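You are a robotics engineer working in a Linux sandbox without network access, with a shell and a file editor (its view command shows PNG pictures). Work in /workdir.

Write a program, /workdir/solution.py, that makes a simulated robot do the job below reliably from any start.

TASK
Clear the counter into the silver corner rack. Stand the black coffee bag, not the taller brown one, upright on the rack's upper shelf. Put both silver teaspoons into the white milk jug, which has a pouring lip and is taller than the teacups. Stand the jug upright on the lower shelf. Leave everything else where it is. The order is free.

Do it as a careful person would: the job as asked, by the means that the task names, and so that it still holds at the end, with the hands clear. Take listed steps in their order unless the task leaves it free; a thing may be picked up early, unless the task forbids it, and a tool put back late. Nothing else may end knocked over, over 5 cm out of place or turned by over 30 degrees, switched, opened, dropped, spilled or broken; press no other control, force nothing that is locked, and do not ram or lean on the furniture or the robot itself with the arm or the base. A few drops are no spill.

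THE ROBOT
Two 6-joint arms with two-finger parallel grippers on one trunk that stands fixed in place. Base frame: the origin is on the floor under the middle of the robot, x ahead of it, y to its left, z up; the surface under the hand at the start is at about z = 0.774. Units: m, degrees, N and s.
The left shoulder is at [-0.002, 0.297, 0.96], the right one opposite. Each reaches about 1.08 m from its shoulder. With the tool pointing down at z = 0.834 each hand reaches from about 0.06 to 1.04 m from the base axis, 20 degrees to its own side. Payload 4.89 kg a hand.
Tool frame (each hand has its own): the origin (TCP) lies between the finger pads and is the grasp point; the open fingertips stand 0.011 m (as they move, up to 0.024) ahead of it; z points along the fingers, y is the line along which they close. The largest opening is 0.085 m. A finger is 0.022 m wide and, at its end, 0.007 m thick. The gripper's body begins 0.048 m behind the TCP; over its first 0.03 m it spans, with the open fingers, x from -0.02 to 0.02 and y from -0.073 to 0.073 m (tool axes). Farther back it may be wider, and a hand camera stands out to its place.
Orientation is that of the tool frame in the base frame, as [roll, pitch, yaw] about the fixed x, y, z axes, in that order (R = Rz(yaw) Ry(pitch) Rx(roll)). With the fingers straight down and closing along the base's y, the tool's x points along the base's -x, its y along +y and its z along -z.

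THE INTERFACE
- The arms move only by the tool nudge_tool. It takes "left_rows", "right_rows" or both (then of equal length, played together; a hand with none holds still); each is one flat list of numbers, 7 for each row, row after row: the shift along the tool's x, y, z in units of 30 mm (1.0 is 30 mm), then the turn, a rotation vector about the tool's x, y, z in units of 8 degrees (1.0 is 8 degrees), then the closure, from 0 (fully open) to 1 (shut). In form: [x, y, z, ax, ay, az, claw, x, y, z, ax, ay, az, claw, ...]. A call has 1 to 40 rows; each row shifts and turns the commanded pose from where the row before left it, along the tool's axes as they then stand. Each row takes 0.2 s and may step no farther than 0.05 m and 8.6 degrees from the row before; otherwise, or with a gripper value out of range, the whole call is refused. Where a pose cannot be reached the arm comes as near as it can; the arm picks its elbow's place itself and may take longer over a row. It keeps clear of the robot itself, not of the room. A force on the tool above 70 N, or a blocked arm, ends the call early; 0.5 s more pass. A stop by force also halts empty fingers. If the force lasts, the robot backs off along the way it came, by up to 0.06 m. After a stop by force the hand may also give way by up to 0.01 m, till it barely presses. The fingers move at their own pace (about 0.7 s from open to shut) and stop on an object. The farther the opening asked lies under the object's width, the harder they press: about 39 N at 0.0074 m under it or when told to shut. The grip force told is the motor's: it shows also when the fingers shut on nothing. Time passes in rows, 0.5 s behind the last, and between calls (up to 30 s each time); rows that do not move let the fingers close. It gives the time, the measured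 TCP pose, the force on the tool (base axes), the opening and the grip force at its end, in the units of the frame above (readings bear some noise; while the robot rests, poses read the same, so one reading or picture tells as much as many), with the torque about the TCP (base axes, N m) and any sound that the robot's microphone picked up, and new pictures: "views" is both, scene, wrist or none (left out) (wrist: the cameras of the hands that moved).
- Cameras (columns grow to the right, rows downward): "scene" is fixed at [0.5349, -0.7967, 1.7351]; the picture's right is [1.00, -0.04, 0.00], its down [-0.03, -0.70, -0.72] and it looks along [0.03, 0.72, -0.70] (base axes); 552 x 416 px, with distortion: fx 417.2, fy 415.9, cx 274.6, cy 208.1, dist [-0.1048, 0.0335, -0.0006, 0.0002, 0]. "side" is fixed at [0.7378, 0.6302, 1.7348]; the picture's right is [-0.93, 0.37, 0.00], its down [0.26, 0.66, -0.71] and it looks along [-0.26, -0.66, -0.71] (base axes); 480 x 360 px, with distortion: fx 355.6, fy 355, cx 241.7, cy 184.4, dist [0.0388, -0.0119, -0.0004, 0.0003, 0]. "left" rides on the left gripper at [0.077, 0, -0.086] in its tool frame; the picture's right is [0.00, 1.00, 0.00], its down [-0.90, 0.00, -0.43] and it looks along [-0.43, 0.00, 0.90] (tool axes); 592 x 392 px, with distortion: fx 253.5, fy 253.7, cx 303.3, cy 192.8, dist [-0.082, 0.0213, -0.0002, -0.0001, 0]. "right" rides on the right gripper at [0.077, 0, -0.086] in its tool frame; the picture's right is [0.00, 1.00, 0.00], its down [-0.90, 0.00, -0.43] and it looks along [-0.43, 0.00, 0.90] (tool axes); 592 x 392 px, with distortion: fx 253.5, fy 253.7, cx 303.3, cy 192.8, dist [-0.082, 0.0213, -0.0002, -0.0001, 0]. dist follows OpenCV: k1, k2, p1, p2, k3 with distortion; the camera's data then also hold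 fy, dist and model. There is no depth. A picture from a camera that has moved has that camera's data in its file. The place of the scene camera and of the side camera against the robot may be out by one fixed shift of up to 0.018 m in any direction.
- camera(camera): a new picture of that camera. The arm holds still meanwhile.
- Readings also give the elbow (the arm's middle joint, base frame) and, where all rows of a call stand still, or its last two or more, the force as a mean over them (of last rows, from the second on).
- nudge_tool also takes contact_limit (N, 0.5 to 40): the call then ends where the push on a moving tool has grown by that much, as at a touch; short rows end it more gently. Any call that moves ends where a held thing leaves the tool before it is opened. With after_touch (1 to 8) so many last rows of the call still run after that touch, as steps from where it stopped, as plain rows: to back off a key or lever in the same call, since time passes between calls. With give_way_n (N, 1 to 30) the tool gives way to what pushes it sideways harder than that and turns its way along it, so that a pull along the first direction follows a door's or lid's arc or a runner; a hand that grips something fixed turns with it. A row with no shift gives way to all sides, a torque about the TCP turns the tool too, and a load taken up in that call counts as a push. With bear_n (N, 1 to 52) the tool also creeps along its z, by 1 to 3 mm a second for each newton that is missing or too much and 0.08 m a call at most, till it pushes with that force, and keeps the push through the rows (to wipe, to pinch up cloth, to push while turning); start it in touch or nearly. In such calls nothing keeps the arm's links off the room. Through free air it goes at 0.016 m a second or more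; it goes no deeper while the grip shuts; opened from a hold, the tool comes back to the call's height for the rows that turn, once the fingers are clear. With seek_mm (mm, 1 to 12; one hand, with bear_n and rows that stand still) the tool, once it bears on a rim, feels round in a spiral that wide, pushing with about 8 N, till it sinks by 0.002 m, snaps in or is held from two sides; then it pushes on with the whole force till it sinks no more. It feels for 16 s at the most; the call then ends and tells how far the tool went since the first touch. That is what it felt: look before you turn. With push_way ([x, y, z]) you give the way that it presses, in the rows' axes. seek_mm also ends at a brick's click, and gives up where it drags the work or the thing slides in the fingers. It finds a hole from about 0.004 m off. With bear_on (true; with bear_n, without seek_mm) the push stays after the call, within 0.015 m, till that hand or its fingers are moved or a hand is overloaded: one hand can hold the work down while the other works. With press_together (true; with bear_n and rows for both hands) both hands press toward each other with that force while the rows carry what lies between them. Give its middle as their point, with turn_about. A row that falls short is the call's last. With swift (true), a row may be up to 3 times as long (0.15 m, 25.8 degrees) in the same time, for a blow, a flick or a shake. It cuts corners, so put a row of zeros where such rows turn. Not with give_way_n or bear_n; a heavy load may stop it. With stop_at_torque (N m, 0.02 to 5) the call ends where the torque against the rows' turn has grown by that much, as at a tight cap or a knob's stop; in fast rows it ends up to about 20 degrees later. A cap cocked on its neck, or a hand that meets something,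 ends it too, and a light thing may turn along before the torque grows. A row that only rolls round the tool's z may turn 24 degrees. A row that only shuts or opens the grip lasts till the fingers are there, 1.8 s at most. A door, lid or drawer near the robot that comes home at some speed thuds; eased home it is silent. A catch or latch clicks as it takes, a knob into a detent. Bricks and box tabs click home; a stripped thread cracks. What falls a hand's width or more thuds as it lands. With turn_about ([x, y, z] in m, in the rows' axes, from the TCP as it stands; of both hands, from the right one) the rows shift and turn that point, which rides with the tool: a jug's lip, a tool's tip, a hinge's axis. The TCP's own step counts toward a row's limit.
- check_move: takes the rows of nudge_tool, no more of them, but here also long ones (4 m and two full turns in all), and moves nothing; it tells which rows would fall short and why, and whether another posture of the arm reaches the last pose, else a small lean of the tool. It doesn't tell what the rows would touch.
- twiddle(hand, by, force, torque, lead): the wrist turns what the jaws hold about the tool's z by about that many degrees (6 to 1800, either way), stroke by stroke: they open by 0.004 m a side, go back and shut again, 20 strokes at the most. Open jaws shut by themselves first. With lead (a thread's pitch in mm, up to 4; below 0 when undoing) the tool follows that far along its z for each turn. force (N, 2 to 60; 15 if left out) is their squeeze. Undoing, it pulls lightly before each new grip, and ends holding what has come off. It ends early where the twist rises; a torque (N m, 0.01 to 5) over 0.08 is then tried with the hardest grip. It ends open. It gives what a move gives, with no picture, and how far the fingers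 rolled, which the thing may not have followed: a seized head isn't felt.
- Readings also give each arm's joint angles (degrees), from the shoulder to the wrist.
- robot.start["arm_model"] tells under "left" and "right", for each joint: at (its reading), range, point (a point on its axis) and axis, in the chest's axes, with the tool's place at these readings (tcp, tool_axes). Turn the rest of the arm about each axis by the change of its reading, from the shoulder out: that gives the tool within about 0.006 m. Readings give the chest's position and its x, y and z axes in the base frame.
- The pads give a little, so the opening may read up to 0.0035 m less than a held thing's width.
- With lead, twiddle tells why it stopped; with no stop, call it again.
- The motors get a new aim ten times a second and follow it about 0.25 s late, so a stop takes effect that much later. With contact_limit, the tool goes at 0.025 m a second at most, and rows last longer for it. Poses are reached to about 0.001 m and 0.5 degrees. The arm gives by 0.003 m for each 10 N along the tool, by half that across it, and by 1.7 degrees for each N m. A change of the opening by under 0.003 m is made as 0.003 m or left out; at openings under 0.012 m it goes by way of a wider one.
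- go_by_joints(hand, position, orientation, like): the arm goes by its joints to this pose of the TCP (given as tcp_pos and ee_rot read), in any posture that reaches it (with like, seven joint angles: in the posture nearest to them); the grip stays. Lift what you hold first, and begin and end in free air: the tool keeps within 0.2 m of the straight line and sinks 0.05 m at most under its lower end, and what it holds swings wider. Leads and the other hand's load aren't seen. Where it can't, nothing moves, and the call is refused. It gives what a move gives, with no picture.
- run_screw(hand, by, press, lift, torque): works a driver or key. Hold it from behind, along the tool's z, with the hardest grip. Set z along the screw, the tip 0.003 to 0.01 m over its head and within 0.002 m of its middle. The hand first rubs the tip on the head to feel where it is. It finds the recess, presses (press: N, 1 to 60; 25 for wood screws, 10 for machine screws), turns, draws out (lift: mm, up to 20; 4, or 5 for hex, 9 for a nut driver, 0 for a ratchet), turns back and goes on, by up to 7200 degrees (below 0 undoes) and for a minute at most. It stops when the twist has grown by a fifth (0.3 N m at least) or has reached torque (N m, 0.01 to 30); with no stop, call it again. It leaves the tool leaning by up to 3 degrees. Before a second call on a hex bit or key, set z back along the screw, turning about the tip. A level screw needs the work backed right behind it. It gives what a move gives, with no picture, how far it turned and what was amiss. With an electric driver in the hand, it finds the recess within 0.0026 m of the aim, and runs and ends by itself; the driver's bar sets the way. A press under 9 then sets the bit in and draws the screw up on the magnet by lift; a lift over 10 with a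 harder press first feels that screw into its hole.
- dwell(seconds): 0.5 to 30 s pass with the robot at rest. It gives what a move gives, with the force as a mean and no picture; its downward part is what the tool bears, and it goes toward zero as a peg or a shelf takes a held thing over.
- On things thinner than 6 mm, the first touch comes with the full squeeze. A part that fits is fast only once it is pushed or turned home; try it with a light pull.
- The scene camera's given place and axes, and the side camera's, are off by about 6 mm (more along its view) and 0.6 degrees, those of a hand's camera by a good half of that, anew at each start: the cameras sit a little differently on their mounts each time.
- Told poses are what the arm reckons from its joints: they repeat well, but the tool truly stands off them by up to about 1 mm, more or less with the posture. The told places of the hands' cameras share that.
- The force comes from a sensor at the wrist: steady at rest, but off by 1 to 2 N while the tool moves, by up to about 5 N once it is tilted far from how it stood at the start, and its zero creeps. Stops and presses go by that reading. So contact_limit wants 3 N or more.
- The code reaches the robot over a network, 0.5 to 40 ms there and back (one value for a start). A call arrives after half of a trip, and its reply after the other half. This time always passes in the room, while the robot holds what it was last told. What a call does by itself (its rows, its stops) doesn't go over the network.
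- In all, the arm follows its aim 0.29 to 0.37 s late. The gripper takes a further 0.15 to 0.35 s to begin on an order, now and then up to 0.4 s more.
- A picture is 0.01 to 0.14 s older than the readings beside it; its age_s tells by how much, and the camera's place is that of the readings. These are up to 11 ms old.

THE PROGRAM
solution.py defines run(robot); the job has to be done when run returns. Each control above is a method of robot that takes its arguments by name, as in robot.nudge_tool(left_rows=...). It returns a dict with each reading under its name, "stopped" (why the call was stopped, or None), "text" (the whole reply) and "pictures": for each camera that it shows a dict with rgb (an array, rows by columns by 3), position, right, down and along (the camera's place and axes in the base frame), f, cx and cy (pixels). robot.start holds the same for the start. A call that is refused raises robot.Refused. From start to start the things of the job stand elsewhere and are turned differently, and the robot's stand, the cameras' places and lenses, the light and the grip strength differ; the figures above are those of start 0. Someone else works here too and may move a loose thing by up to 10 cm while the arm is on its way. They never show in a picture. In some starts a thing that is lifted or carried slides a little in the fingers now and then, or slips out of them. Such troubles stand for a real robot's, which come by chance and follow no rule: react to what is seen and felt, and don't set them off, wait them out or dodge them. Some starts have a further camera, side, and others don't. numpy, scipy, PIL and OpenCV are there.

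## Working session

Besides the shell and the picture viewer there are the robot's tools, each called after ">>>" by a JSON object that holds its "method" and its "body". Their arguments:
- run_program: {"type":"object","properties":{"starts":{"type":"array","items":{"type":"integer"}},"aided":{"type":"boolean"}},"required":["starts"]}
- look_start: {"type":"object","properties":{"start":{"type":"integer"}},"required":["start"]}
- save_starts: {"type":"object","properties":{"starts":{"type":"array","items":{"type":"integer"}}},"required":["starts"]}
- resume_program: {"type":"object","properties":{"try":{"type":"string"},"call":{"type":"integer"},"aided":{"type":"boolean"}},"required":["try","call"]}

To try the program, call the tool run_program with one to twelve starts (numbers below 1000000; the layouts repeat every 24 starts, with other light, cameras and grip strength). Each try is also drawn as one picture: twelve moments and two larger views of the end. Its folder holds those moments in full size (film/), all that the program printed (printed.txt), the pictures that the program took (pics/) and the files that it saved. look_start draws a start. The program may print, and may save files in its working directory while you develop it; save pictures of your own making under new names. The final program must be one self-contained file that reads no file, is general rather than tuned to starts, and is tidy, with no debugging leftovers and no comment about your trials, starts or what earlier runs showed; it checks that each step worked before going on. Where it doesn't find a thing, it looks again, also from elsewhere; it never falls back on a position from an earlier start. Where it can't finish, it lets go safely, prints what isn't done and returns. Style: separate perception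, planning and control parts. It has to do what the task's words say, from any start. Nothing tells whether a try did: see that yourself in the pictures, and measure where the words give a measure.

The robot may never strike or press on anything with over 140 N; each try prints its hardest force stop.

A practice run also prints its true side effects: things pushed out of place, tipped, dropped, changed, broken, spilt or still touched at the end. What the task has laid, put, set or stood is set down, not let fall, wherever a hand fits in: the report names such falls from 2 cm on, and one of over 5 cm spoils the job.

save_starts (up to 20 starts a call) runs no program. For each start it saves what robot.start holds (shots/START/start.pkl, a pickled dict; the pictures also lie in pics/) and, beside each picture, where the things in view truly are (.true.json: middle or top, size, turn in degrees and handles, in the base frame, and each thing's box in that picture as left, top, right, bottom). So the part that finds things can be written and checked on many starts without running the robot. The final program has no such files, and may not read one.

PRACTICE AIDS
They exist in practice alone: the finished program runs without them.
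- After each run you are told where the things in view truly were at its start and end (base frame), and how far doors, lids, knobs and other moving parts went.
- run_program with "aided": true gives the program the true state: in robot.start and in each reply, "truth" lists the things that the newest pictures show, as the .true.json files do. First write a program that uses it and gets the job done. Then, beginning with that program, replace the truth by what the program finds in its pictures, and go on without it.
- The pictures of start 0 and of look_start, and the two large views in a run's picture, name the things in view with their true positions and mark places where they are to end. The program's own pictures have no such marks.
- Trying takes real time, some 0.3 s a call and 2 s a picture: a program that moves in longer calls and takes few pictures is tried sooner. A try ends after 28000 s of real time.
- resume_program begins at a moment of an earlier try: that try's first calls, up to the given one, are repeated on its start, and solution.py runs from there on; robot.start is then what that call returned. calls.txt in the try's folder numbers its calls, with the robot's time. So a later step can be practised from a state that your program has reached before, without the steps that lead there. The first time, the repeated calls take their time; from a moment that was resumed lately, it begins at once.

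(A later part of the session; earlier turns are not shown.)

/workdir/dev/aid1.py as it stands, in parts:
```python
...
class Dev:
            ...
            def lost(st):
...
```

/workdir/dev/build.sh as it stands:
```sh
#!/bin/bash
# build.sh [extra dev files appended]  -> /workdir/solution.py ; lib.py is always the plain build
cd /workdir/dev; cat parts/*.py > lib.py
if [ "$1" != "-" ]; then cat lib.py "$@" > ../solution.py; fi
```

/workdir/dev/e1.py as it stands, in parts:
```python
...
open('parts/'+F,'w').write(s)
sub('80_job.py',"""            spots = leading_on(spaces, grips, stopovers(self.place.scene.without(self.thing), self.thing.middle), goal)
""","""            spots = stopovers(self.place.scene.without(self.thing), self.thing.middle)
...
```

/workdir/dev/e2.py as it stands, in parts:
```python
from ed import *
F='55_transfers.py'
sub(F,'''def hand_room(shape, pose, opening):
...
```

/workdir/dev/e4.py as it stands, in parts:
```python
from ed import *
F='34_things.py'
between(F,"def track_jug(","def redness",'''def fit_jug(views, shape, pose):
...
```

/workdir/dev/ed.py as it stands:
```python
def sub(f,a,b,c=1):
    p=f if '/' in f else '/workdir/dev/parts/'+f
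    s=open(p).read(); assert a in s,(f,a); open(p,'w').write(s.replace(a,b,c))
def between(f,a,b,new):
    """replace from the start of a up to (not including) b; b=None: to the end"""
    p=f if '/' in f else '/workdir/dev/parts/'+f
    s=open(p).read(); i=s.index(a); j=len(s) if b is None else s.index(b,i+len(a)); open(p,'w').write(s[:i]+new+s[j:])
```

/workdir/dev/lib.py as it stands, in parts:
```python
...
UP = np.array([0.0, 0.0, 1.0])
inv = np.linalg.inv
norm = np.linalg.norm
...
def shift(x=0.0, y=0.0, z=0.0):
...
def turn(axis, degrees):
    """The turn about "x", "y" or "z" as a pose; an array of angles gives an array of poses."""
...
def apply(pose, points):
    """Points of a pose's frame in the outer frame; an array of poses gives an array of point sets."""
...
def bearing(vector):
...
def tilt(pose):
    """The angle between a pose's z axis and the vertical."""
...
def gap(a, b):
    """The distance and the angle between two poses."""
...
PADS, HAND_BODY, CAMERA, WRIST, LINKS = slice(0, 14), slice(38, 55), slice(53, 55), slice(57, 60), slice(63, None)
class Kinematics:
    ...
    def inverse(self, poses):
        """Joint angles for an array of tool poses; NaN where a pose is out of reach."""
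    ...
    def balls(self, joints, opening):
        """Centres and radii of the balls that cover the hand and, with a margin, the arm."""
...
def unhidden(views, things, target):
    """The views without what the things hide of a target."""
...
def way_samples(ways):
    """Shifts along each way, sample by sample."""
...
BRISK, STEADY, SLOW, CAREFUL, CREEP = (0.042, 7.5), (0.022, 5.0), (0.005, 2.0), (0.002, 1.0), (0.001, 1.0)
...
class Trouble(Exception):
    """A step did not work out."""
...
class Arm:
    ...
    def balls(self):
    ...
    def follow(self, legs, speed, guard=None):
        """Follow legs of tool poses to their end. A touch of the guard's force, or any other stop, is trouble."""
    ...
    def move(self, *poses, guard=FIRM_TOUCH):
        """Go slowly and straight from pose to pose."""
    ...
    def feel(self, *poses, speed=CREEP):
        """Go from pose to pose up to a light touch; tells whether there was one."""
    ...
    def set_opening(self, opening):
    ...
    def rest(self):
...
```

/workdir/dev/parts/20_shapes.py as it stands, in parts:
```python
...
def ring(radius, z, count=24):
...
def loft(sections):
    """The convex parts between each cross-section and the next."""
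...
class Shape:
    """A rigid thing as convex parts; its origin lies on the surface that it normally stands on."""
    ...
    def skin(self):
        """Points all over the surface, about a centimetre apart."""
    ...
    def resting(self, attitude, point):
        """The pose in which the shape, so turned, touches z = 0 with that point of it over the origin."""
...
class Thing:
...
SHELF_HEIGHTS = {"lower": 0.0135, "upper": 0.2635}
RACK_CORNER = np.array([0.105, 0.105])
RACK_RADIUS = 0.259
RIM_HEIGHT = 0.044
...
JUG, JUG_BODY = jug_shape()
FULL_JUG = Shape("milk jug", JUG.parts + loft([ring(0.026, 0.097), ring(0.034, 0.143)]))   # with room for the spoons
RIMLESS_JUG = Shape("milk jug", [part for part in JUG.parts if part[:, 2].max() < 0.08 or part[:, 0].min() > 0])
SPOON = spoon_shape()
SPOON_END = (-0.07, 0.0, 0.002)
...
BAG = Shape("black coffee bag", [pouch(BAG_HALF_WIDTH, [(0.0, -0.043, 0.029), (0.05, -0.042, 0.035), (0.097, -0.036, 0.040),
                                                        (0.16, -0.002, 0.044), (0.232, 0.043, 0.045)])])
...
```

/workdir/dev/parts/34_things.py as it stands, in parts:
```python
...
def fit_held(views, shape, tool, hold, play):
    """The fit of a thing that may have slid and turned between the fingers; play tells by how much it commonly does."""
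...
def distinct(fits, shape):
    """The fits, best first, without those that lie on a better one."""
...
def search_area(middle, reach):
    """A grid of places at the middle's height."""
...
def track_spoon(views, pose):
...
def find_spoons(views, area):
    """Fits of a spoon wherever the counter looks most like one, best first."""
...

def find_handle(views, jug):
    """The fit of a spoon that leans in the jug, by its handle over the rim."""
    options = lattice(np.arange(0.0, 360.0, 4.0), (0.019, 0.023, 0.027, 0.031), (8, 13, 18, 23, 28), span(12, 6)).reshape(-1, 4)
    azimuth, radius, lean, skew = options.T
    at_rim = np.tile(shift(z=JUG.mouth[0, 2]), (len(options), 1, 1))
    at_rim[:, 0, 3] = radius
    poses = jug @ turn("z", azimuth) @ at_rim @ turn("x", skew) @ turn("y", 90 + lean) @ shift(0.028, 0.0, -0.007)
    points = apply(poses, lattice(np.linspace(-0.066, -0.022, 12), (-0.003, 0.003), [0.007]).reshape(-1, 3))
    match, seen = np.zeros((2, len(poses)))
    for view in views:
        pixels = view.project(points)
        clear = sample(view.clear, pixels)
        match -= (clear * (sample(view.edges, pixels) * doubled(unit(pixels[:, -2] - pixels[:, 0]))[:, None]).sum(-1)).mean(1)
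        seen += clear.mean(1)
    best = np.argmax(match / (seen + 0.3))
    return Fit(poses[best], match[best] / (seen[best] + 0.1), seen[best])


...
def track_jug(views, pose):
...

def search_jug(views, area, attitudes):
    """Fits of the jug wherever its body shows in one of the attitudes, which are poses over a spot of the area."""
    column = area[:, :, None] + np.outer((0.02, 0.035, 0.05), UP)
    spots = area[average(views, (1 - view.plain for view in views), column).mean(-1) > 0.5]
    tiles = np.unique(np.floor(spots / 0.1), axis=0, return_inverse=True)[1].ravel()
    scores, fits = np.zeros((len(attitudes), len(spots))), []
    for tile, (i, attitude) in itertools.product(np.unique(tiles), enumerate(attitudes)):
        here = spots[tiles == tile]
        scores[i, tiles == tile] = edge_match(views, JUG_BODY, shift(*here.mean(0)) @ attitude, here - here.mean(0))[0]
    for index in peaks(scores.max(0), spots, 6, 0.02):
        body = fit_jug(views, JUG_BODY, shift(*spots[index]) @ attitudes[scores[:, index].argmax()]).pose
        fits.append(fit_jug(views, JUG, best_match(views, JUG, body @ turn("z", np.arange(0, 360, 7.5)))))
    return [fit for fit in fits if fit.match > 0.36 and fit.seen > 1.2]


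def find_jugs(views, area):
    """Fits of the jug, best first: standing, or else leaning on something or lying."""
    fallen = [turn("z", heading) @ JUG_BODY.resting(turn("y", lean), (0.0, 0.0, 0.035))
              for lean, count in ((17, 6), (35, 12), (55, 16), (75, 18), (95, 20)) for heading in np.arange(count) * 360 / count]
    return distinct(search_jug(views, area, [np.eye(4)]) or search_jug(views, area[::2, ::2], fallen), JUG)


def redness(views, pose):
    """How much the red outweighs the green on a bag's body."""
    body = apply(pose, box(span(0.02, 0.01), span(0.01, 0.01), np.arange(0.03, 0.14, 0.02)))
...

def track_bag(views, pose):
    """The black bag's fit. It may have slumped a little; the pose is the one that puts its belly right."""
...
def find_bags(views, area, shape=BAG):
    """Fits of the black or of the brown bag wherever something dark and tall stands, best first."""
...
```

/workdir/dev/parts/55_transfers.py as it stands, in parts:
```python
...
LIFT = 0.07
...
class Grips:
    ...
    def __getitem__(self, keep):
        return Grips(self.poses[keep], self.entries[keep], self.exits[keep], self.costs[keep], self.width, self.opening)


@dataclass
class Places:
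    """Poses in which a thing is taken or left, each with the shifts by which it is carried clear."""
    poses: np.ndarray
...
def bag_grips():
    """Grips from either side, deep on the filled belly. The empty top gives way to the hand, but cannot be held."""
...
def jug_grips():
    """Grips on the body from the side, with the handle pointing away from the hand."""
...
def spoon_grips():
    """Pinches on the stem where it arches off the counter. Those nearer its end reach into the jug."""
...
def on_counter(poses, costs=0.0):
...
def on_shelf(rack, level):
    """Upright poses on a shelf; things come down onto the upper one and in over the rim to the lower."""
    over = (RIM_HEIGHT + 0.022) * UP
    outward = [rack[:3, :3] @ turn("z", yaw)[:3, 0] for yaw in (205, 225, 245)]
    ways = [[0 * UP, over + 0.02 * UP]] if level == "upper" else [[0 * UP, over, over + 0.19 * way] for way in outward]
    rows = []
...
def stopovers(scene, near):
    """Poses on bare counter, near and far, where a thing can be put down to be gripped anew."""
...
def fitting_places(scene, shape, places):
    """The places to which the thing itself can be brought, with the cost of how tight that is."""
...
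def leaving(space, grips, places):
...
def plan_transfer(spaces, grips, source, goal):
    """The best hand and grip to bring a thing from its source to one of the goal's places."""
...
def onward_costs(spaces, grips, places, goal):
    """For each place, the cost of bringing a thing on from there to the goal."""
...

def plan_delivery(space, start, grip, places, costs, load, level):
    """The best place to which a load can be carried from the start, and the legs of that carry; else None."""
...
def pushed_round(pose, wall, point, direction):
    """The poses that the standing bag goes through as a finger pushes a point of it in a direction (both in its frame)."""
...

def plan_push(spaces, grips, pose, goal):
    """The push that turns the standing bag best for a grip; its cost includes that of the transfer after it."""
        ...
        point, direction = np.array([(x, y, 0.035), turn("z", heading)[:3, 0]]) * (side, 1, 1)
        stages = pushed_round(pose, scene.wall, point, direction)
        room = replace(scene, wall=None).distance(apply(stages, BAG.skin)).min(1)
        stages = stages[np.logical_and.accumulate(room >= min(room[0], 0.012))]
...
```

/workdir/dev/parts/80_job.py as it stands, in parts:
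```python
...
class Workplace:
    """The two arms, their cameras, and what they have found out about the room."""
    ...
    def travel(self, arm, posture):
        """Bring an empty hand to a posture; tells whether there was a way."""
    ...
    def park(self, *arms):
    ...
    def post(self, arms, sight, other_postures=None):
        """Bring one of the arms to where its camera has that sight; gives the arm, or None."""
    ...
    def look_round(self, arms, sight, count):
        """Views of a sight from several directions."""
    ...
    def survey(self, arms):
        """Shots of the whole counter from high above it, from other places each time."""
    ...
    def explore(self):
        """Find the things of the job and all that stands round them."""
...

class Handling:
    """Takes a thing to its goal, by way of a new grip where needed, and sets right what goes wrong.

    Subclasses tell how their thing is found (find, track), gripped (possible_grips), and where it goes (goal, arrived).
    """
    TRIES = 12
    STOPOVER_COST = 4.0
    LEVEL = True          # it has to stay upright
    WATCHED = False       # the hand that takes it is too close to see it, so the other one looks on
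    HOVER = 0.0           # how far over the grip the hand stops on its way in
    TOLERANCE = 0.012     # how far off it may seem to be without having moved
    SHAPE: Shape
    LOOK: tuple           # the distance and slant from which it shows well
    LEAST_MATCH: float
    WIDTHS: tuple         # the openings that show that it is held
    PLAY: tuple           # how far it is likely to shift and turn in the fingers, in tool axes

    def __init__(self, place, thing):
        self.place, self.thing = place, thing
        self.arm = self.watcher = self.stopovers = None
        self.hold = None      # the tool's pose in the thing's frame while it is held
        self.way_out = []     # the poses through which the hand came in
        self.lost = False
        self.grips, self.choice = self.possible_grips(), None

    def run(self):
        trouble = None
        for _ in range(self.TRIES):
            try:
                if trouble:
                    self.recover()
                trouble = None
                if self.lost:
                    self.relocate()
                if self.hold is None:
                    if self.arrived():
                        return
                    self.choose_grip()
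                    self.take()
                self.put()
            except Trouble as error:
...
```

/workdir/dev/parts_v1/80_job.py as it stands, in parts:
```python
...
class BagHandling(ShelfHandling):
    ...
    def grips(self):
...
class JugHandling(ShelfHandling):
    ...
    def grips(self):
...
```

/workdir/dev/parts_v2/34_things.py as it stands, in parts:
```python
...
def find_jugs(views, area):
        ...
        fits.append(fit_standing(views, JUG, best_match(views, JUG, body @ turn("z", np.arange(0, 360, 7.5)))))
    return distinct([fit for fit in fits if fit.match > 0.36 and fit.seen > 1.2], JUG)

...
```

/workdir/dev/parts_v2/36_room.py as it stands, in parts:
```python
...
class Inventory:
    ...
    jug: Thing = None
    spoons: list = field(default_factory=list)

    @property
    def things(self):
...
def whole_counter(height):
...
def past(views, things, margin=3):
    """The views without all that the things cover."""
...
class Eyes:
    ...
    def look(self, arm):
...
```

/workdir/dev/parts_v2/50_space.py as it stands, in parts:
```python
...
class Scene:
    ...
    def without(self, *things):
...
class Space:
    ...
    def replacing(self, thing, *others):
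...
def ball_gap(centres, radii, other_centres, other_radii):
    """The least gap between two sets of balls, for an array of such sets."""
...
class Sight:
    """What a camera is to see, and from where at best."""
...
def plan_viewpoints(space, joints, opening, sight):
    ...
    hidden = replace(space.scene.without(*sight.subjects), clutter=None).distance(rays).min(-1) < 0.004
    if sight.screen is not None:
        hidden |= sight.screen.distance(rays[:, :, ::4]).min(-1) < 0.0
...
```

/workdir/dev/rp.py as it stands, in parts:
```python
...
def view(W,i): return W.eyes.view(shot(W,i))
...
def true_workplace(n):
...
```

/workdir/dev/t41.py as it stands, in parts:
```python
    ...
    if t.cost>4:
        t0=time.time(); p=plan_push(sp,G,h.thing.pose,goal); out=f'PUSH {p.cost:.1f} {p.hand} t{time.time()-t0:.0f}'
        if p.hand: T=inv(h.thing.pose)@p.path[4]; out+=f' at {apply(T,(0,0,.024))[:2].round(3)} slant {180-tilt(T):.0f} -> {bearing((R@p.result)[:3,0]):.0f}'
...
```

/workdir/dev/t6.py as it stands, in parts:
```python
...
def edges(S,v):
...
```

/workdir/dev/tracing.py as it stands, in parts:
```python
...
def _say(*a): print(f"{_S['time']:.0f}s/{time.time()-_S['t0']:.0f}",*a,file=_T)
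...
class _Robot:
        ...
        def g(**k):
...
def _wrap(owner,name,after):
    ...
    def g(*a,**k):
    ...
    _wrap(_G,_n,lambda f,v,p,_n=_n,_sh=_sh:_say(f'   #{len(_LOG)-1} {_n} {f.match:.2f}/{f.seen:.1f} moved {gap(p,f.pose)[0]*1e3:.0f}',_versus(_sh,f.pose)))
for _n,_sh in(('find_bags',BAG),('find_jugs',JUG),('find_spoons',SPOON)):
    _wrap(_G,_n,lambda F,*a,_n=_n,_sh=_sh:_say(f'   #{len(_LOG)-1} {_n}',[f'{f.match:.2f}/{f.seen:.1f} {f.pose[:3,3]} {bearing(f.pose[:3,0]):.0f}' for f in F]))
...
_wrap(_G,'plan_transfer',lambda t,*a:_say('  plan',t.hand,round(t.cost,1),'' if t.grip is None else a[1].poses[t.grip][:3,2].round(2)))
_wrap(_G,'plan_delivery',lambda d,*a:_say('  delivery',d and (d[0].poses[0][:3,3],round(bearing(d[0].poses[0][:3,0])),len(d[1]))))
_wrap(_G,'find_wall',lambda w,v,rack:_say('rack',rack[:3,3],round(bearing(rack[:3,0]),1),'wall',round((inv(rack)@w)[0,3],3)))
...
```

```bash
cd /workdir/dev && export OMP_NUM_THREADS=1 && cat > e5.py <<'E'
from ed import *
F='34_things.py'
between(F,"def find_jugs(","def redness",'''def find_fallen_jugs(views, area):
    """Fits of the jug as it leans on something or lies on its side."""
    attitudes = [turn("z", heading) @ JUG_BODY.resting(turn("y", lean), (0.0, 0.0, 0.035))
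                 for lean, count in ((17, 6), (35, 12), (55, 16), (75, 18), (95, 20)) for heading in np.arange(count) * 360 / count]
    return find_jugs(views, area[::2, ::2], attitudes)


''')
sub(F,'def search_jug(views, area, attitudes):\n    """Fits of the jug wherever its body shows in one of the attitudes, which are poses over a spot of the area."""','def find_jugs(views, area, attitudes=(shift(),)):\n    """Fits of the jug, best first, wherever its body shows in one of the attitudes (poses over a spot of the area)."""')
sub(F,"    return [fit for fit in fits if fit.match > 0.36 and fit.seen > 1.2]","    return distinct([fit for fit in fits if fit.match > 0.36 and fit.seen > 1.2], JUG)")
sub(F,"def find_handle(",'''def fit_flat_spoon(views, tool, hold, play):
    """The fit of a spoon whose stem has snapped over to lie flat between the pads.

    Its turn about its own length does not matter, and is taken out of the pose.
    """
    def rolled(angle, slope):
        axis = shift(-0.026, 0.0, 0.007) @ turn("y", -slope)
        return axis @ turn("x", angle) @ inv(axis)

    fits = {angle: fit_held(views, SPOON, tool, rolled(angle, 8.5) @ hold, play) for angle in (90, -90)}
    angle = max(fits, key=lambda angle: fits[angle].match)
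    return replace(fits[angle], pose=fits[angle].pose @ rolled(angle, 0.0))


def find_handle(''')
F='55_transfers.py'
sub(F,'''self.costs[keep], self.width, self.opening)
''','''self.costs[keep], self.width, self.opening)

    def slid_to(self, hold):
        change = hold @ inv(self.poses)
        return replace(self, poses=change @ self.poses, exits=change[:, None] @ self.exits)
''')
sub(F,"over = (RIM_HEIGHT + 0.022) * UP","over = (RIM_HEIGHT + 0.028) * UP")
sub(F,"over + 0.02 * UP]]","over + 0.014 * UP]]")
sub(F,"def plan_delivery(",'''def plan_detour(spaces, grips, source, goal):
    """The best transfer to a place on the counter from which a new grip leads on to the goal."""
    spots = stopovers(spaces["right"].scene, source.poses[0, :3, 3])
    costs = onward_costs(spaces, grips, spots, goal)
    spots = replace(spots, costs=costs)[np.isfinite(costs)]
    return replace(plan_transfer(spaces, grips, source, spots), stopovers=spots)


def plan_delivery(''')
sub('50_space.py','''    if sight.screen is not None:''','''    centres, radii = space.arm.balls(postures, opening)
    hidden |= ball_gap(rays[:, :, ::4], np.zeros(1), centres[:, None, LINKS], radii[LINKS]) < 0.0
    if sight.screen is not None:''')
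sub('36_room.py','''    spoons: list = field(default_factory=list)
''','''    spoons: list = field(default_factory=list)
    in_jug: list = field(default_factory=list)    # the poses, in the jug's frame, of the spoons that are in it
''')
F='80_job.py'
between(F,"class Handling:",None,'''class Handling:
    """Takes a thing to its goal, by way of a new grip where needed, and sets right what goes wrong.

    Subclasses tell how their thing is found (find, track), gripped (possible_grips), and where it goes (goal, arrived).
    """
    TRIES = 14
    LEVEL = True          # it has to stay upright
    WATCHED = False       # the hand that takes it is too close to see it, so the other one looks on
    HOVER = 0.0           # how far over the grip the hand stops on its way in
    TOLERANCE = 0.012     # how far off it may seem to be without having moved
    SHAPE: Shape
    LOOK: tuple           # the distance and slant from which it shows well
    LEAST_MATCH: float
    WIDTHS: tuple         # the openings that show that it is held
    PLAY: tuple           # how far it is likely to shift and turn in the fingers, in tool axes

    def __init__(self, place, thing):
        self.place, self.thing = place, thing
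        self.arm = self.watcher = self.stopovers = None
        self.hold = None      # the tool's pose in the thing's frame while it is held
        self.way_out = []     # the poses through which the hand came in
        self.lost = False
        self.grips, self.choice = self.possible_grips(), None

    def run(self):
        trouble, troubles = None, []
        for _ in range(self.TRIES):
            try:
                if trouble:
                    self.recover()
                trouble = None
                if self.advance():
                    return
            except Trouble as error:
                trouble = str(error)
                print(f"{self.thing.shape.name}: {trouble}")
                troubles.append(trouble)
                if troubles.count(trouble) == 4:
                    break
        self.abandon()
        raise Trouble(trouble or "it took too many tries")

    def advance(self):
        """Make the next move; tells whether the thing is at its goal instead."""
        if self.lost:
            self.relocate(self.free_arms)
        if self.hold is None:
            if self.arrived():
                return True
            if not self.choose_grip():
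                return False
            self.take()
        self.put()
        return False

    # --- what is known of the thing

    @property
    def grip(self):
        grip = self.grips[[self.choice]]
        return grip if self.hold is None else grip.slid_to(self.hold)

    @property
    def free_arms(self):
        return [arm for arm in self.place.arms.values() if arm is not self.arm or self.hold is None]

    @property
    def others(self):
        return self.place.scene.without(self.thing)

    def sight(self, *poses):
        return Sight(np.vstack([apply(pose, np.outer((0.6, 1.4), self.thing.shape.middle)) for pose in poses]),
                     *self.LOOK, subjects=(self.thing,))

    def views(self, *arms):
        arms = arms or ([self.watcher] if self.WATCHED else [self.arm, self.watcher])
        return unhidden([self.place.eyes.look(arm) for arm in arms if arm], self.others.things, self.thing.middle)

    def confirm(self, *arms, tolerance=None):
        """Look whether the thing stands where it is thought to; gives its pose as seen."""
        fit = self.track(self.views(*arms))
        if fit.seen < 0.3:
            return self.thing.pose
        if fit.match < self.LEAST_MATCH or gap(fit.pose, self.thing.pose)[0] > (tolerance or self.TOLERANCE):
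            raise Trouble(f"the {self.thing.shape.name} is not where it was expected")
        return fit.pose

    def relocate(self, arms):
        """Look for the thing round its last place, and then all over the counter."""
        place, others = self.place, self.others.things
        x, y, _ = self.thing.middle
        middle = np.array([x, y, self.surface_under(x, y)])
        marks = middle + self.thing.shape.middle + ring(0.06, 0.0, 4)
        somewhere = Thing(Shape("search area", loft([ring(0.14, 0.0), ring(0.14, 2 * self.thing.shape.middle[2])])), shift(*middle))
        place.scene.things.append(somewhere)
        try:
            views = place.look_round(arms, Sight(marks, self.LOOK[0] + 0.1, 35, (self.thing, somewhere)), 3)
        finally:
            place.scene.things.remove(somewhere)
        fits = self.find_nearby(unhidden(views, others, marks.mean(0)), search_area(middle, (0.2, 0.2)))
        if not fits:
            views = [place.eyes.view(shot) for shot in place.survey(arms)]
            fits = self.find(past(views, others), whole_counter(place.scene.counter))
        if not fits:
            return self.missing()
        self.thing.pose, self.lost = fits[0].pose, False

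    def find_nearby(self, views, area):
        return self.find(views, area)

    def surface_under(self, x, y):
        return self.place.scene.counter

    def missing(self):
        raise Trouble("it is nowhere to be seen")

    def secure(self):
        """Make sure of the grip; tells whether the thing is held."""
        return self.WIDTHS[0] < self.arm.opening < self.WIDTHS[1]

    def check_hold(self):
        self.thing.pose = self.arm.pose @ inv(self.hold)
        if not self.secure():
            raise Trouble("it is not between the fingers")

    def fit_in_hand(self, views):
        return fit_held(views, self.SHAPE, self.arm.pose, self.grips.poses[self.choice], self.PLAY)

    def measure_hold(self):
        """Take in how the thing has slid or turned in the fingers; if by much, its way has to be planned anew."""
        fit, planned = self.fit_in_hand(self.views()), self.hold
        if fit.seen > 0.4 and fit.match > 0.22:
            self.hold = inv(fit.pose) @ self.arm.pose
        distance, angle = gap(planned, self.hold)
        if distance > 0.016 or angle > 1.7 * self.PLAY[4]:
            raise Trouble("it has slid in the fingers")

    # --- planning

    def space(self, arm):
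        """The arm's free space without the thing, with the other arm out of the way."""
        return self.place.space(arm, self.place.other(arm).home).replacing(self.thing)

    def problem(self):
        """What a transfer is planned from: the arms' spaces, the grips, the source and the goal."""
        return {hand: self.space(arm) for hand, arm in self.place.arms.items()}, self.grips, on_counter(self.thing.pose), self.goal()

    def choose_grip(self):
        """Settle on a hand and a grip; tells whether the thing is ready to be taken."""
        problem = self.problem()
        transfer = plan_transfer(*problem)
        if transfer.cost > 10:
            detour = plan_detour(*problem)
            transfer = detour if detour.cost + 4 < transfer.cost else transfer
        self.adopt(transfer)
        return True

    def adopt(self, transfer):
        if transfer.hand is None:
            raise Trouble("neither hand can get at it")
        self.arm, self.choice, self.stopovers = self.place.arms[transfer.hand], transfer.grip, transfer.stopovers
        self.grips.costs[self.choice] += 0.5    # so that other grips get their turn if this one keeps failing

    def choose_place(self, start):
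        places = self.goal() if self.stopovers is None else self.stopovers
        costs = leaving(self.space(self.arm), self.grip, places)[:, 0]
        space = Handling.space(self, self.arm)
        load = apply(inv(self.hold), self.thing.shape.skin[::len(self.thing.shape.skin) // 200 + 1])
        delivery = plan_delivery(space, start, self.grip, places, costs, load, self.LEVEL and tilt(start @ inv(self.hold)) < ASKEW)
        if delivery is None:
            self.grips.costs[self.choice] += 10
            self.divert()
            if self.thing.pose[2, 3] < self.place.scene.counter + 0.005:
                self.let_go()
            raise Trouble("there is no way to its place")
        return delivery

    def divert(self):
        """Have the held thing put down on the counter instead."""
        self.stopovers = stopovers(self.others, self.thing.middle)

    # --- acting

    def post_watcher(self, sight, path):
        """Bring the other hand to where it sees the sight, clear of this hand's path of poses."""
        other, postures = self.place.other(self.arm), self.arm.kinematics.inverse(np.array(path))
        sight = replace(sight, screen=self.place.space(other, postures[-1]).other)
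        self.watcher = self.place.post([other], sight, postures)
        if not self.watcher:
            self.place.park(other)

    def approach(self, path, opening):
        """Bring the hand to where its path to the thing begins; gives the thing's pose as seen then."""
        self.watcher = None
        self.place.park(self.place.other(self.arm))
        if self.WATCHED:
            self.post_watcher(self.sight(self.thing.pose), [self.arm.pose, *path])
            self.confirm()
        self.arm.set_opening(opening)
        if not self.place.travel(self.arm, self.arm.kinematics.inverse(path[0])):
            raise Trouble("there is no way to it")
        return self.confirm()

    def take(self):
        arm, grip, thing = self.arm, self.grip, self.thing
        seen = self.approach(thing.pose @ grip.entries[0], grip.opening)
        if not self.WATCHED:
            thing.pose = seen
        for entry in grip.entries[0, 1:]:
            self.way_out.append(arm.pose)
            arm.move(shift(z=self.HOVER) @ thing.pose @ entry)
            self.confirm()
        self.shut()
        self.hold = grip.poses[0]
        if not self.secure():
            raise Trouble("the fingers missed it")
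        self.way_out = [shift(z=height) @ thing.pose @ self.hold for height in (LIFT, 0.003)]

    def shut(self):
        self.arm.set_opening(0.0)

    def back_out(self):
        poses, self.way_out = self.way_out[::-1], []
        if poses:
            self.arm.move(*poses)

    def put(self):
        arm = self.arm
        spot, legs = self.choose_place(self.way_out[0] if self.way_out else arm.pose)
        pose, way = spot.poses[0], spot.ways[0]
        path = [arm.pose, *np.concatenate(legs)[::6], *pose @ self.grip.exits[0], *(shift(*step) @ pose @ self.hold for step in way)]
        self.post_watcher(self.sight(pose, shift(*way[-1]) @ pose), path)
        self.back_out()
        self.check_hold()
        arm.follow(legs, STEADY)
        self.check_hold()
        self.look_ahead()
        self.way_out = [arm.pose]
        self.set_down(pose, way)
        self.thing.pose = pose
        self.let_go()
        self.inspect()

    def look_ahead(self):
        self.measure_hold()

    def set_down(self, pose, way):
        goal = pose @ self.hold
        for step in [*way[:0:-1], 0.012 * UP]:
            self.arm.move(shift(*step) @ goal, guard=5.0)
            self.way_out.append(self.arm.pose)
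        if not self.arm.feel(shift(z=-0.018) @ goal):
            raise Trouble("nothing bears it there")
        self.check_hold()

    def let_go(self):
        """Open the fingers and draw them back as far as there is room."""
        arm, grip = self.arm, self.grip
        self.hold, self.way_out = None, []
        arm.set_opening(grip.opening)
        poses = arm.pose @ inv(grip.poses[0]) @ grip.exits[0]
        room = self.space(arm).room(arm.kinematics.inverse(poses), arm.opening)
        arm.move(*poses[np.logical_and.accumulate(room >= min(room[0], 0.0))])

    def inspect(self):
        self.thing.pose = self.confirm(tolerance=0.03)

    def recover(self):
        if self.hold is not None:
            self.thing.pose = self.arm.pose @ inv(self.hold)
            if not self.secure():
                self.let_go()
        self.lost = self.hold is None
        self.back_out()

    def abandon(self):
        """Put down whatever is still held."""
        with contextlib.suppress(Trouble):
            self.recover()
            if self.hold is not None:
                self.divert()
                self.put()
        if self.hold is not None:
            self.arm.feel(shift(z=self.place.scene.counter - self.arm.pose[2, 3]) @ self.arm.pose, speed=CAREFUL)
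            self.let_go()


class ShelfHandling(Handling):
    """For a thing that is to stand on one of the rack's shelves."""
    SHELF: str

    def goal(self):
        return fitting_places(self.others, self.thing.shape, on_shelf(self.place.found.rack.pose, self.SHELF))

    def surface_under(self, x, y):
        rack = self.place.found.rack.pose
        from_corner = apply(inv(rack), (x, y, 0.0))[:2] - RACK_CORNER
        return rack[2, 3] + SHELF_HEIGHTS[self.SHELF] * (from_corner.max() < 0 and norm(from_corner) < RACK_RADIUS)

    def arrived(self):
        return self.surface_under(*self.thing.middle[:2]) > self.place.scene.counter + 0.005 and tilt(self.thing.pose) < ASKEW


class BagHandling(ShelfHandling):
    SHAPE, SHELF, WATCHED, TOLERANCE = BAG, "upper", True, 0.02
    LOOK, LEAST_MATCH, PLAY = (0.42, 60), 0.2, (0.005, 0.002, 0.005, 3.0, 6.0, 3.0)

    def find(self, views, area):
        return [track_bag(views, fit.pose) for fit in find_bags(views, area)]

    def track(self, views):
        return track_bag(views, self.thing.pose)

    def possible_grips(self):
        return bag_grips()

    def sight(self, *poses):
        """The bag is best seen from its broad sides."""
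        sight = super().sight(*poses)
        return replace(sight, shunned=sight.marks.mean(0) + np.outer((1, -1), poses[0][:3, 0]) + 0.5 * UP)

    def choose_grip(self):
        """Where its sides are hard to get at, the bag is first turned on the counter."""
        problem = self.problem()
        transfer = plan_transfer(*problem)
        push = plan_push(*problem) if transfer.cost > 6 else None
        if push and push.cost + 3 < transfer.cost:
            self.push_round(push)
            return False
        self.adopt(transfer)
        return True

    def push_round(self, push):
        self.arm = self.place.arms[push.hand]
        self.approach(push.path, 0.0)
        self.way_out = [push.path[0]]
        self.arm.move(*push.path)
        self.thing.pose, self.lost, self.way_out = push.result, True, []

    def shut(self):
        self.arm.set_opening(self.grip.width)

    def secure(self):
        """The soft bag is squeezed no farther than it takes to hold it: a finger that sinks in catches on it."""
        arm = self.arm
        arm.rest()
        while arm.squeeze < 2.8 and arm.asked_opening > 0.016:
            arm.set_opening(arm.asked_opening - 0.005)
            arm.rest()
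        return arm.squeeze > 1.0


class JugHandling(ShelfHandling):
    SHAPE, SHELF = JUG, "lower"
    LOOK, LEAST_MATCH, WIDTHS, PLAY = (0.32, 55), 0.2, (0.05, 0.08), (0.003, 0.001, 0.003, 1.0, 4.0, 1.0)
    fallen = False

    def find(self, views, area):
        return find_jugs(views, area)

    def find_nearby(self, views, area):
        clutter = self.place.scene.clutter
        return self.find(views, area) or [fit for fit in find_fallen_jugs(views, area) if clutter(apply(fit.pose, JUG.middle)) > 0.01]

    def track(self, views):
        return track_jug(views, self.thing.pose)

    def possible_grips(self):
        return jug_grips()

    def goal(self):
        return stopovers(self.others, self.thing.middle) if self.fallen else super().goal()

    def choose_grip(self):
        """A jug that has fallen over is stood up on the counter, and gets back the spoons that it has lost."""
        had_fallen, self.fallen = self.fallen, tilt(self.thing.pose) > ASKEW
        if had_fallen and not self.fallen:
            self.refill()
        return super().choose_grip()

    def refill(self):
        place, in_jug = self.place, self.place.found.in_jug
        views = [place.eyes.view(shot) for shot in place.survey(self.free_arms)]
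        fits = find_spoons(past(views, place.scene.things), whole_counter(place.scene.counter))[:len(in_jug)]
        in_jug[:] = [inv(self.thing.pose) @ find_handle(views, self.thing.pose).pose] * (len(in_jug) - len(fits))
        spoons = [Thing(SPOON, fit.pose) for fit in fits]
        place.scene.things += spoons
        for spoon in spoons:
            SpoonHandling(place, spoon).run()


class SpoonHandling(Handling):
    SHAPE, LEVEL, HOVER = SPOON, False, 0.005
    LOOK, LEAST_MATCH, WIDTHS, PLAY = (0.3, 55), 0.4, (0.0012, 0.011), (0.004, 0.001, 0.002, 2.0, 5.0, 1.5)

    def __init__(self, place, thing):
        super().__init__(place, thing)
        self.jug = place.found.jug

    @property
    def fellows(self):
        """The spoons that are in the jug already."""
        return [Thing(SPOON, self.jug.pose @ pose) for pose in self.place.found.in_jug]

    def find(self, views, area):
        return find_spoons(views, area)

    def track(self, views):
        return track_spoon(views, self.thing.pose)

    def fit_in_hand(self, views):
        if self.arm.opening > 0.0045:
            return super().fit_in_hand(views)
        return fit_flat_spoon(views, self.arm.pose, self.grips.poses[self.choice], self.PLAY)

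    def possible_grips(self):
        return spoon_grips()

    def goal(self):
        return in_jug(self.jug.pose, *(apply(spoon.pose, SPOON_END) for spoon in self.fellows))

    def arrived(self):
        return self.thing not in self.place.scene.things

    def space(self, arm):
        """The fingers go down to just over the jug's rim."""
        return super().space(arm).replacing(self.jug, Thing(RIMLESS_JUG, self.jug.pose), *self.fellows)

    def sight(self, *poses):
        if self.stopovers is not None:
            return super().sight(*poses)
        return Sight(apply(self.jug.pose, np.outer((0.02, 0.09, 0.15), UP)), *self.LOOK, subjects=(self.thing, self.jug))

    def shut(self):
        """The fingertips feel for the counter, so that they get under the stem's edges."""
        self.arm.feel(shift(z=-2 * self.HOVER) @ self.arm.pose)
        self.arm.move(shift(z=0.0005) @ self.arm.pose)
        super().shut()

    def confirm_jug(self):
        """Look whether the jug is still in its place, and find it if not."""
        jug = JugHandling(self.place, self.jug)
        try:
            jug.confirm(self.watcher, tolerance=0.006)
        except Trouble:
            self.back_out()
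            jug.relocate(self.free_arms)
            raise

    def look_ahead(self):
        if self.stopovers is None:
            self.confirm_jug()
        super().look_ahead()

    def set_down(self, pose, way):
        if self.stopovers is not None:
            return super().set_down(pose, way)
        goal = pose @ self.hold
        self.arm.move(shift(*way[-1]) @ goal)
        for height in (0.06, 0.012):
            left = self.arm.pose[2, 3] - goal[2, 3]
            if left > height:
                self.arm.feel(*(shift(*step) @ goal for step in way[::-1] if step[2] < left - 0.005), speed=CAREFUL)
        self.check_hold()
        if self.arm.pose[2, 3] - goal[2, 3] > 0.035:
            raise Trouble("it does not go in")
        self.confirm_jug()

    def inspect(self):
        if self.stopovers is not None:
            return super().inspect()
        self.settle([self.place.eyes.look(arm) for arm in (self.arm, self.watcher) if arm])

    def missing(self):
        """A spoon that was lost over the jug and is not on the counter has gone in."""
        if norm((self.thing.middle - self.jug.middle)[:2]) > 0.06:
            super().missing()
        self.stopovers = None
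        self.settle(self.place.look_round(self.free_arms, self.sight(), 2))

    def settle(self, views):
        """Look for the handle over the rim; from then on the spoon is a part of the jug."""
        fit = find_handle(views, self.jug.pose)
        if fit.match < 0.3:
            raise Trouble("it does not show in the jug")
        self.place.found.in_jug.append(inv(self.jug.pose) @ fit.pose)
        self.place.scene.things.remove(self.thing)
        self.jug.shape, self.lost = FULL_JUG, False


def run(robot):
    place = Workplace(robot)
    try:
        place.explore()
    except Trouble as trouble:
        print(f"Nothing is done: {trouble}.")
        return
    found = place.found
    first, second, *_ = [*found.spoons, None, None] if found.jug else [None, None]
    for aim, handling, thing in (("the black coffee bag on the upper shelf", BagHandling, found.bag),
                                 ("the first teaspoon in the jug", SpoonHandling, first),
                                 ("the second teaspoon in the jug", SpoonHandling, second),
                                 ("the jug on the lower shelf", JugHandling, found.jug)):
        try:
            if not thing:
                raise Trouble("not found")
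            handling(place, thing).run()
            print(f"Done: {aim}.")
        except Trouble as trouble:
            print(f"Not done: {aim} ({trouble}).")
    with contextlib.suppress(Trouble):
        place.park(*place.arms.values())
''')
sub(F,"class Handling:",'ASKEW = 15.0    # the tilt from which a thing no longer counts as upright\n\n\nclass Handling:')
sub('55_transfers.py',"def plan_push(spaces, grips, pose, goal):","def plan_push(spaces, grips, source, goal):")
sub('55_transfers.py',"pushed_round(pose, scene.wall, point, direction)\n        room","pushed_round(source.poses[0], scene.wall, point, direction)\n        room")
sub('./tracing.py',"('find_jugs',JUG),","('find_jugs',JUG),")
sub('./tracing.py',"_wrap(_G,'plan_delivery'","_wrap(_G,'plan_push',lambda p,sp,g,src,goal:_say('  push',p.hand,round(p.cost,1),p.hand and (src.poses[0,:2,3],round(bearing(src.poses[0,:3,0])),p.result[:2,3],round(bearing(p.result[:3,0])))))\n_wrap(_G,'plan_delivery'")
sub('./t41.py',"plan_push(sp,G,h.thing.pose,goal)","plan_push(sp,G,on_counter(h.thing.pose),goal)")
E
python e5.py && ./build.sh tracing.py && cat > t47.py <<'E'
from rp import *
out=[]
for n in range(24):
    W=true_workplace(n); W.scene.things=[t for t in W.scene.things if t.shape not in(SPOON,)]
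    W.found.bag.pose=W.found.rack.pose@shift(z=.2635)
    h=JugHandling(W,W.found.jug); t=plan_transfer(*h.problem()); out.append(f'{n}:{t.cost:.0f}'+(f'/{plan_detour(*h.problem()).cost:.0f}' if t.cost>10 else ''))
print(*out)
W=true_workplace(0); rng=np.random.default_rng(0); h=JugHandling(W,W.found.jug); h.fallen=True; out=[]
for yaw in range(0,360,30):
  for s in(1,-1):
    h.thing.pose=shift(.55,0,W.scene.counter)@turn('z',yaw)@JUG_BODY.resting(turn('y',94)@turn('z',s*68),(0,0,.035)); W.scene.things=[t for t in W.scene.things if t.shape is not SPOON]
    out.append(f'{plan_transfer(*h.problem()).cost:.0f}')
print(*out)
E
python t47.py
```

```text
0:17/11 1:12/10 2:20/10 3:15/10 4:12/10 5:14/10 6:14/10 7:10 8:12/11 9:inf/10 10:9 11:9 12:11/10 13:9 14:10 15:9 16:10/10 17:10 18:14/10 19:10/10 20:14/13 21:inf/10 22:9 23:inf/13
29 10 inf 2 8 2 2 2 2 2 2 2 2 2 2 2 2 2 2 2 2 inf 2 inf
```

```bash
cd /workdir/dev && export OMP_NUM_THREADS=1 && sed -i 's/RIM_HEIGHT + 0.028/RIM_HEIGHT + 0.022/' lib.py && head -7 t47.py > t47b.py && cat >> t47b.py <<'E'
sp,G,src,goal=h.problem(); W=true_workplace(10); h=JugHandling(W,W.found.jug); sp,G,src,goal=h.problem(); t=plan_transfer(sp,G,src,goal); g=G[[t.grip]]; c=leaving(sp[t.hand],g,goal)[:,0]; k=c.argmin(); s=sp[t.hand]
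print(g.poses[0].round(2),c[k],goal.costs[k],s.room(s.arm.inverse(goal.poses[k]@g.exits[0]),.085),[s.room(s.arm.inverse(np.array([shift(*o[k])@goal.poses[k]@g.poses[0]])),.07) for o in way_samples(goal.ways)])
E
python t47b.py; ./build.sh tracing.py
```

```text
0:8 1:9 2:17/9 3:8 4:12/7 5:8 6:11/7 7:7 8:8 9:inf/7 10:6 11:6 12:9 13:6 14:7 15:6 16:7 17:7 18:8 19:7 20:8 21:inf/7 22:6 23:26/10
[[-0.43 -0.5   0.75  0.  ]
 [-0.25  0.87  0.43  0.  ]
 [-0.87  0.   -0.5   0.06]
 [ 0.    0.    0.    1.  ]] 4.6857568968605285 1.9470587487529967 [0.015  0.0317 0.0356 0.0476] [array([0.0452]), array([0.0121]), array([0.0297]), array([0.0523]), array([0.0707]), array([0.08]), array([0.08]), array([0.08])]
```

```bash
cd /workdir/dev && python - <<'E'
from ed import *
F='55_transfers.py'
sub(F,"over = (RIM_HEIGHT + 0.028) * UP","over = (RIM_HEIGHT + 0.022) * UP")
sub(F,"over + 0.014 * UP]]","over + 0.02 * UP]]")
E
./build.sh tracing.py
```

```text
(no output)
```

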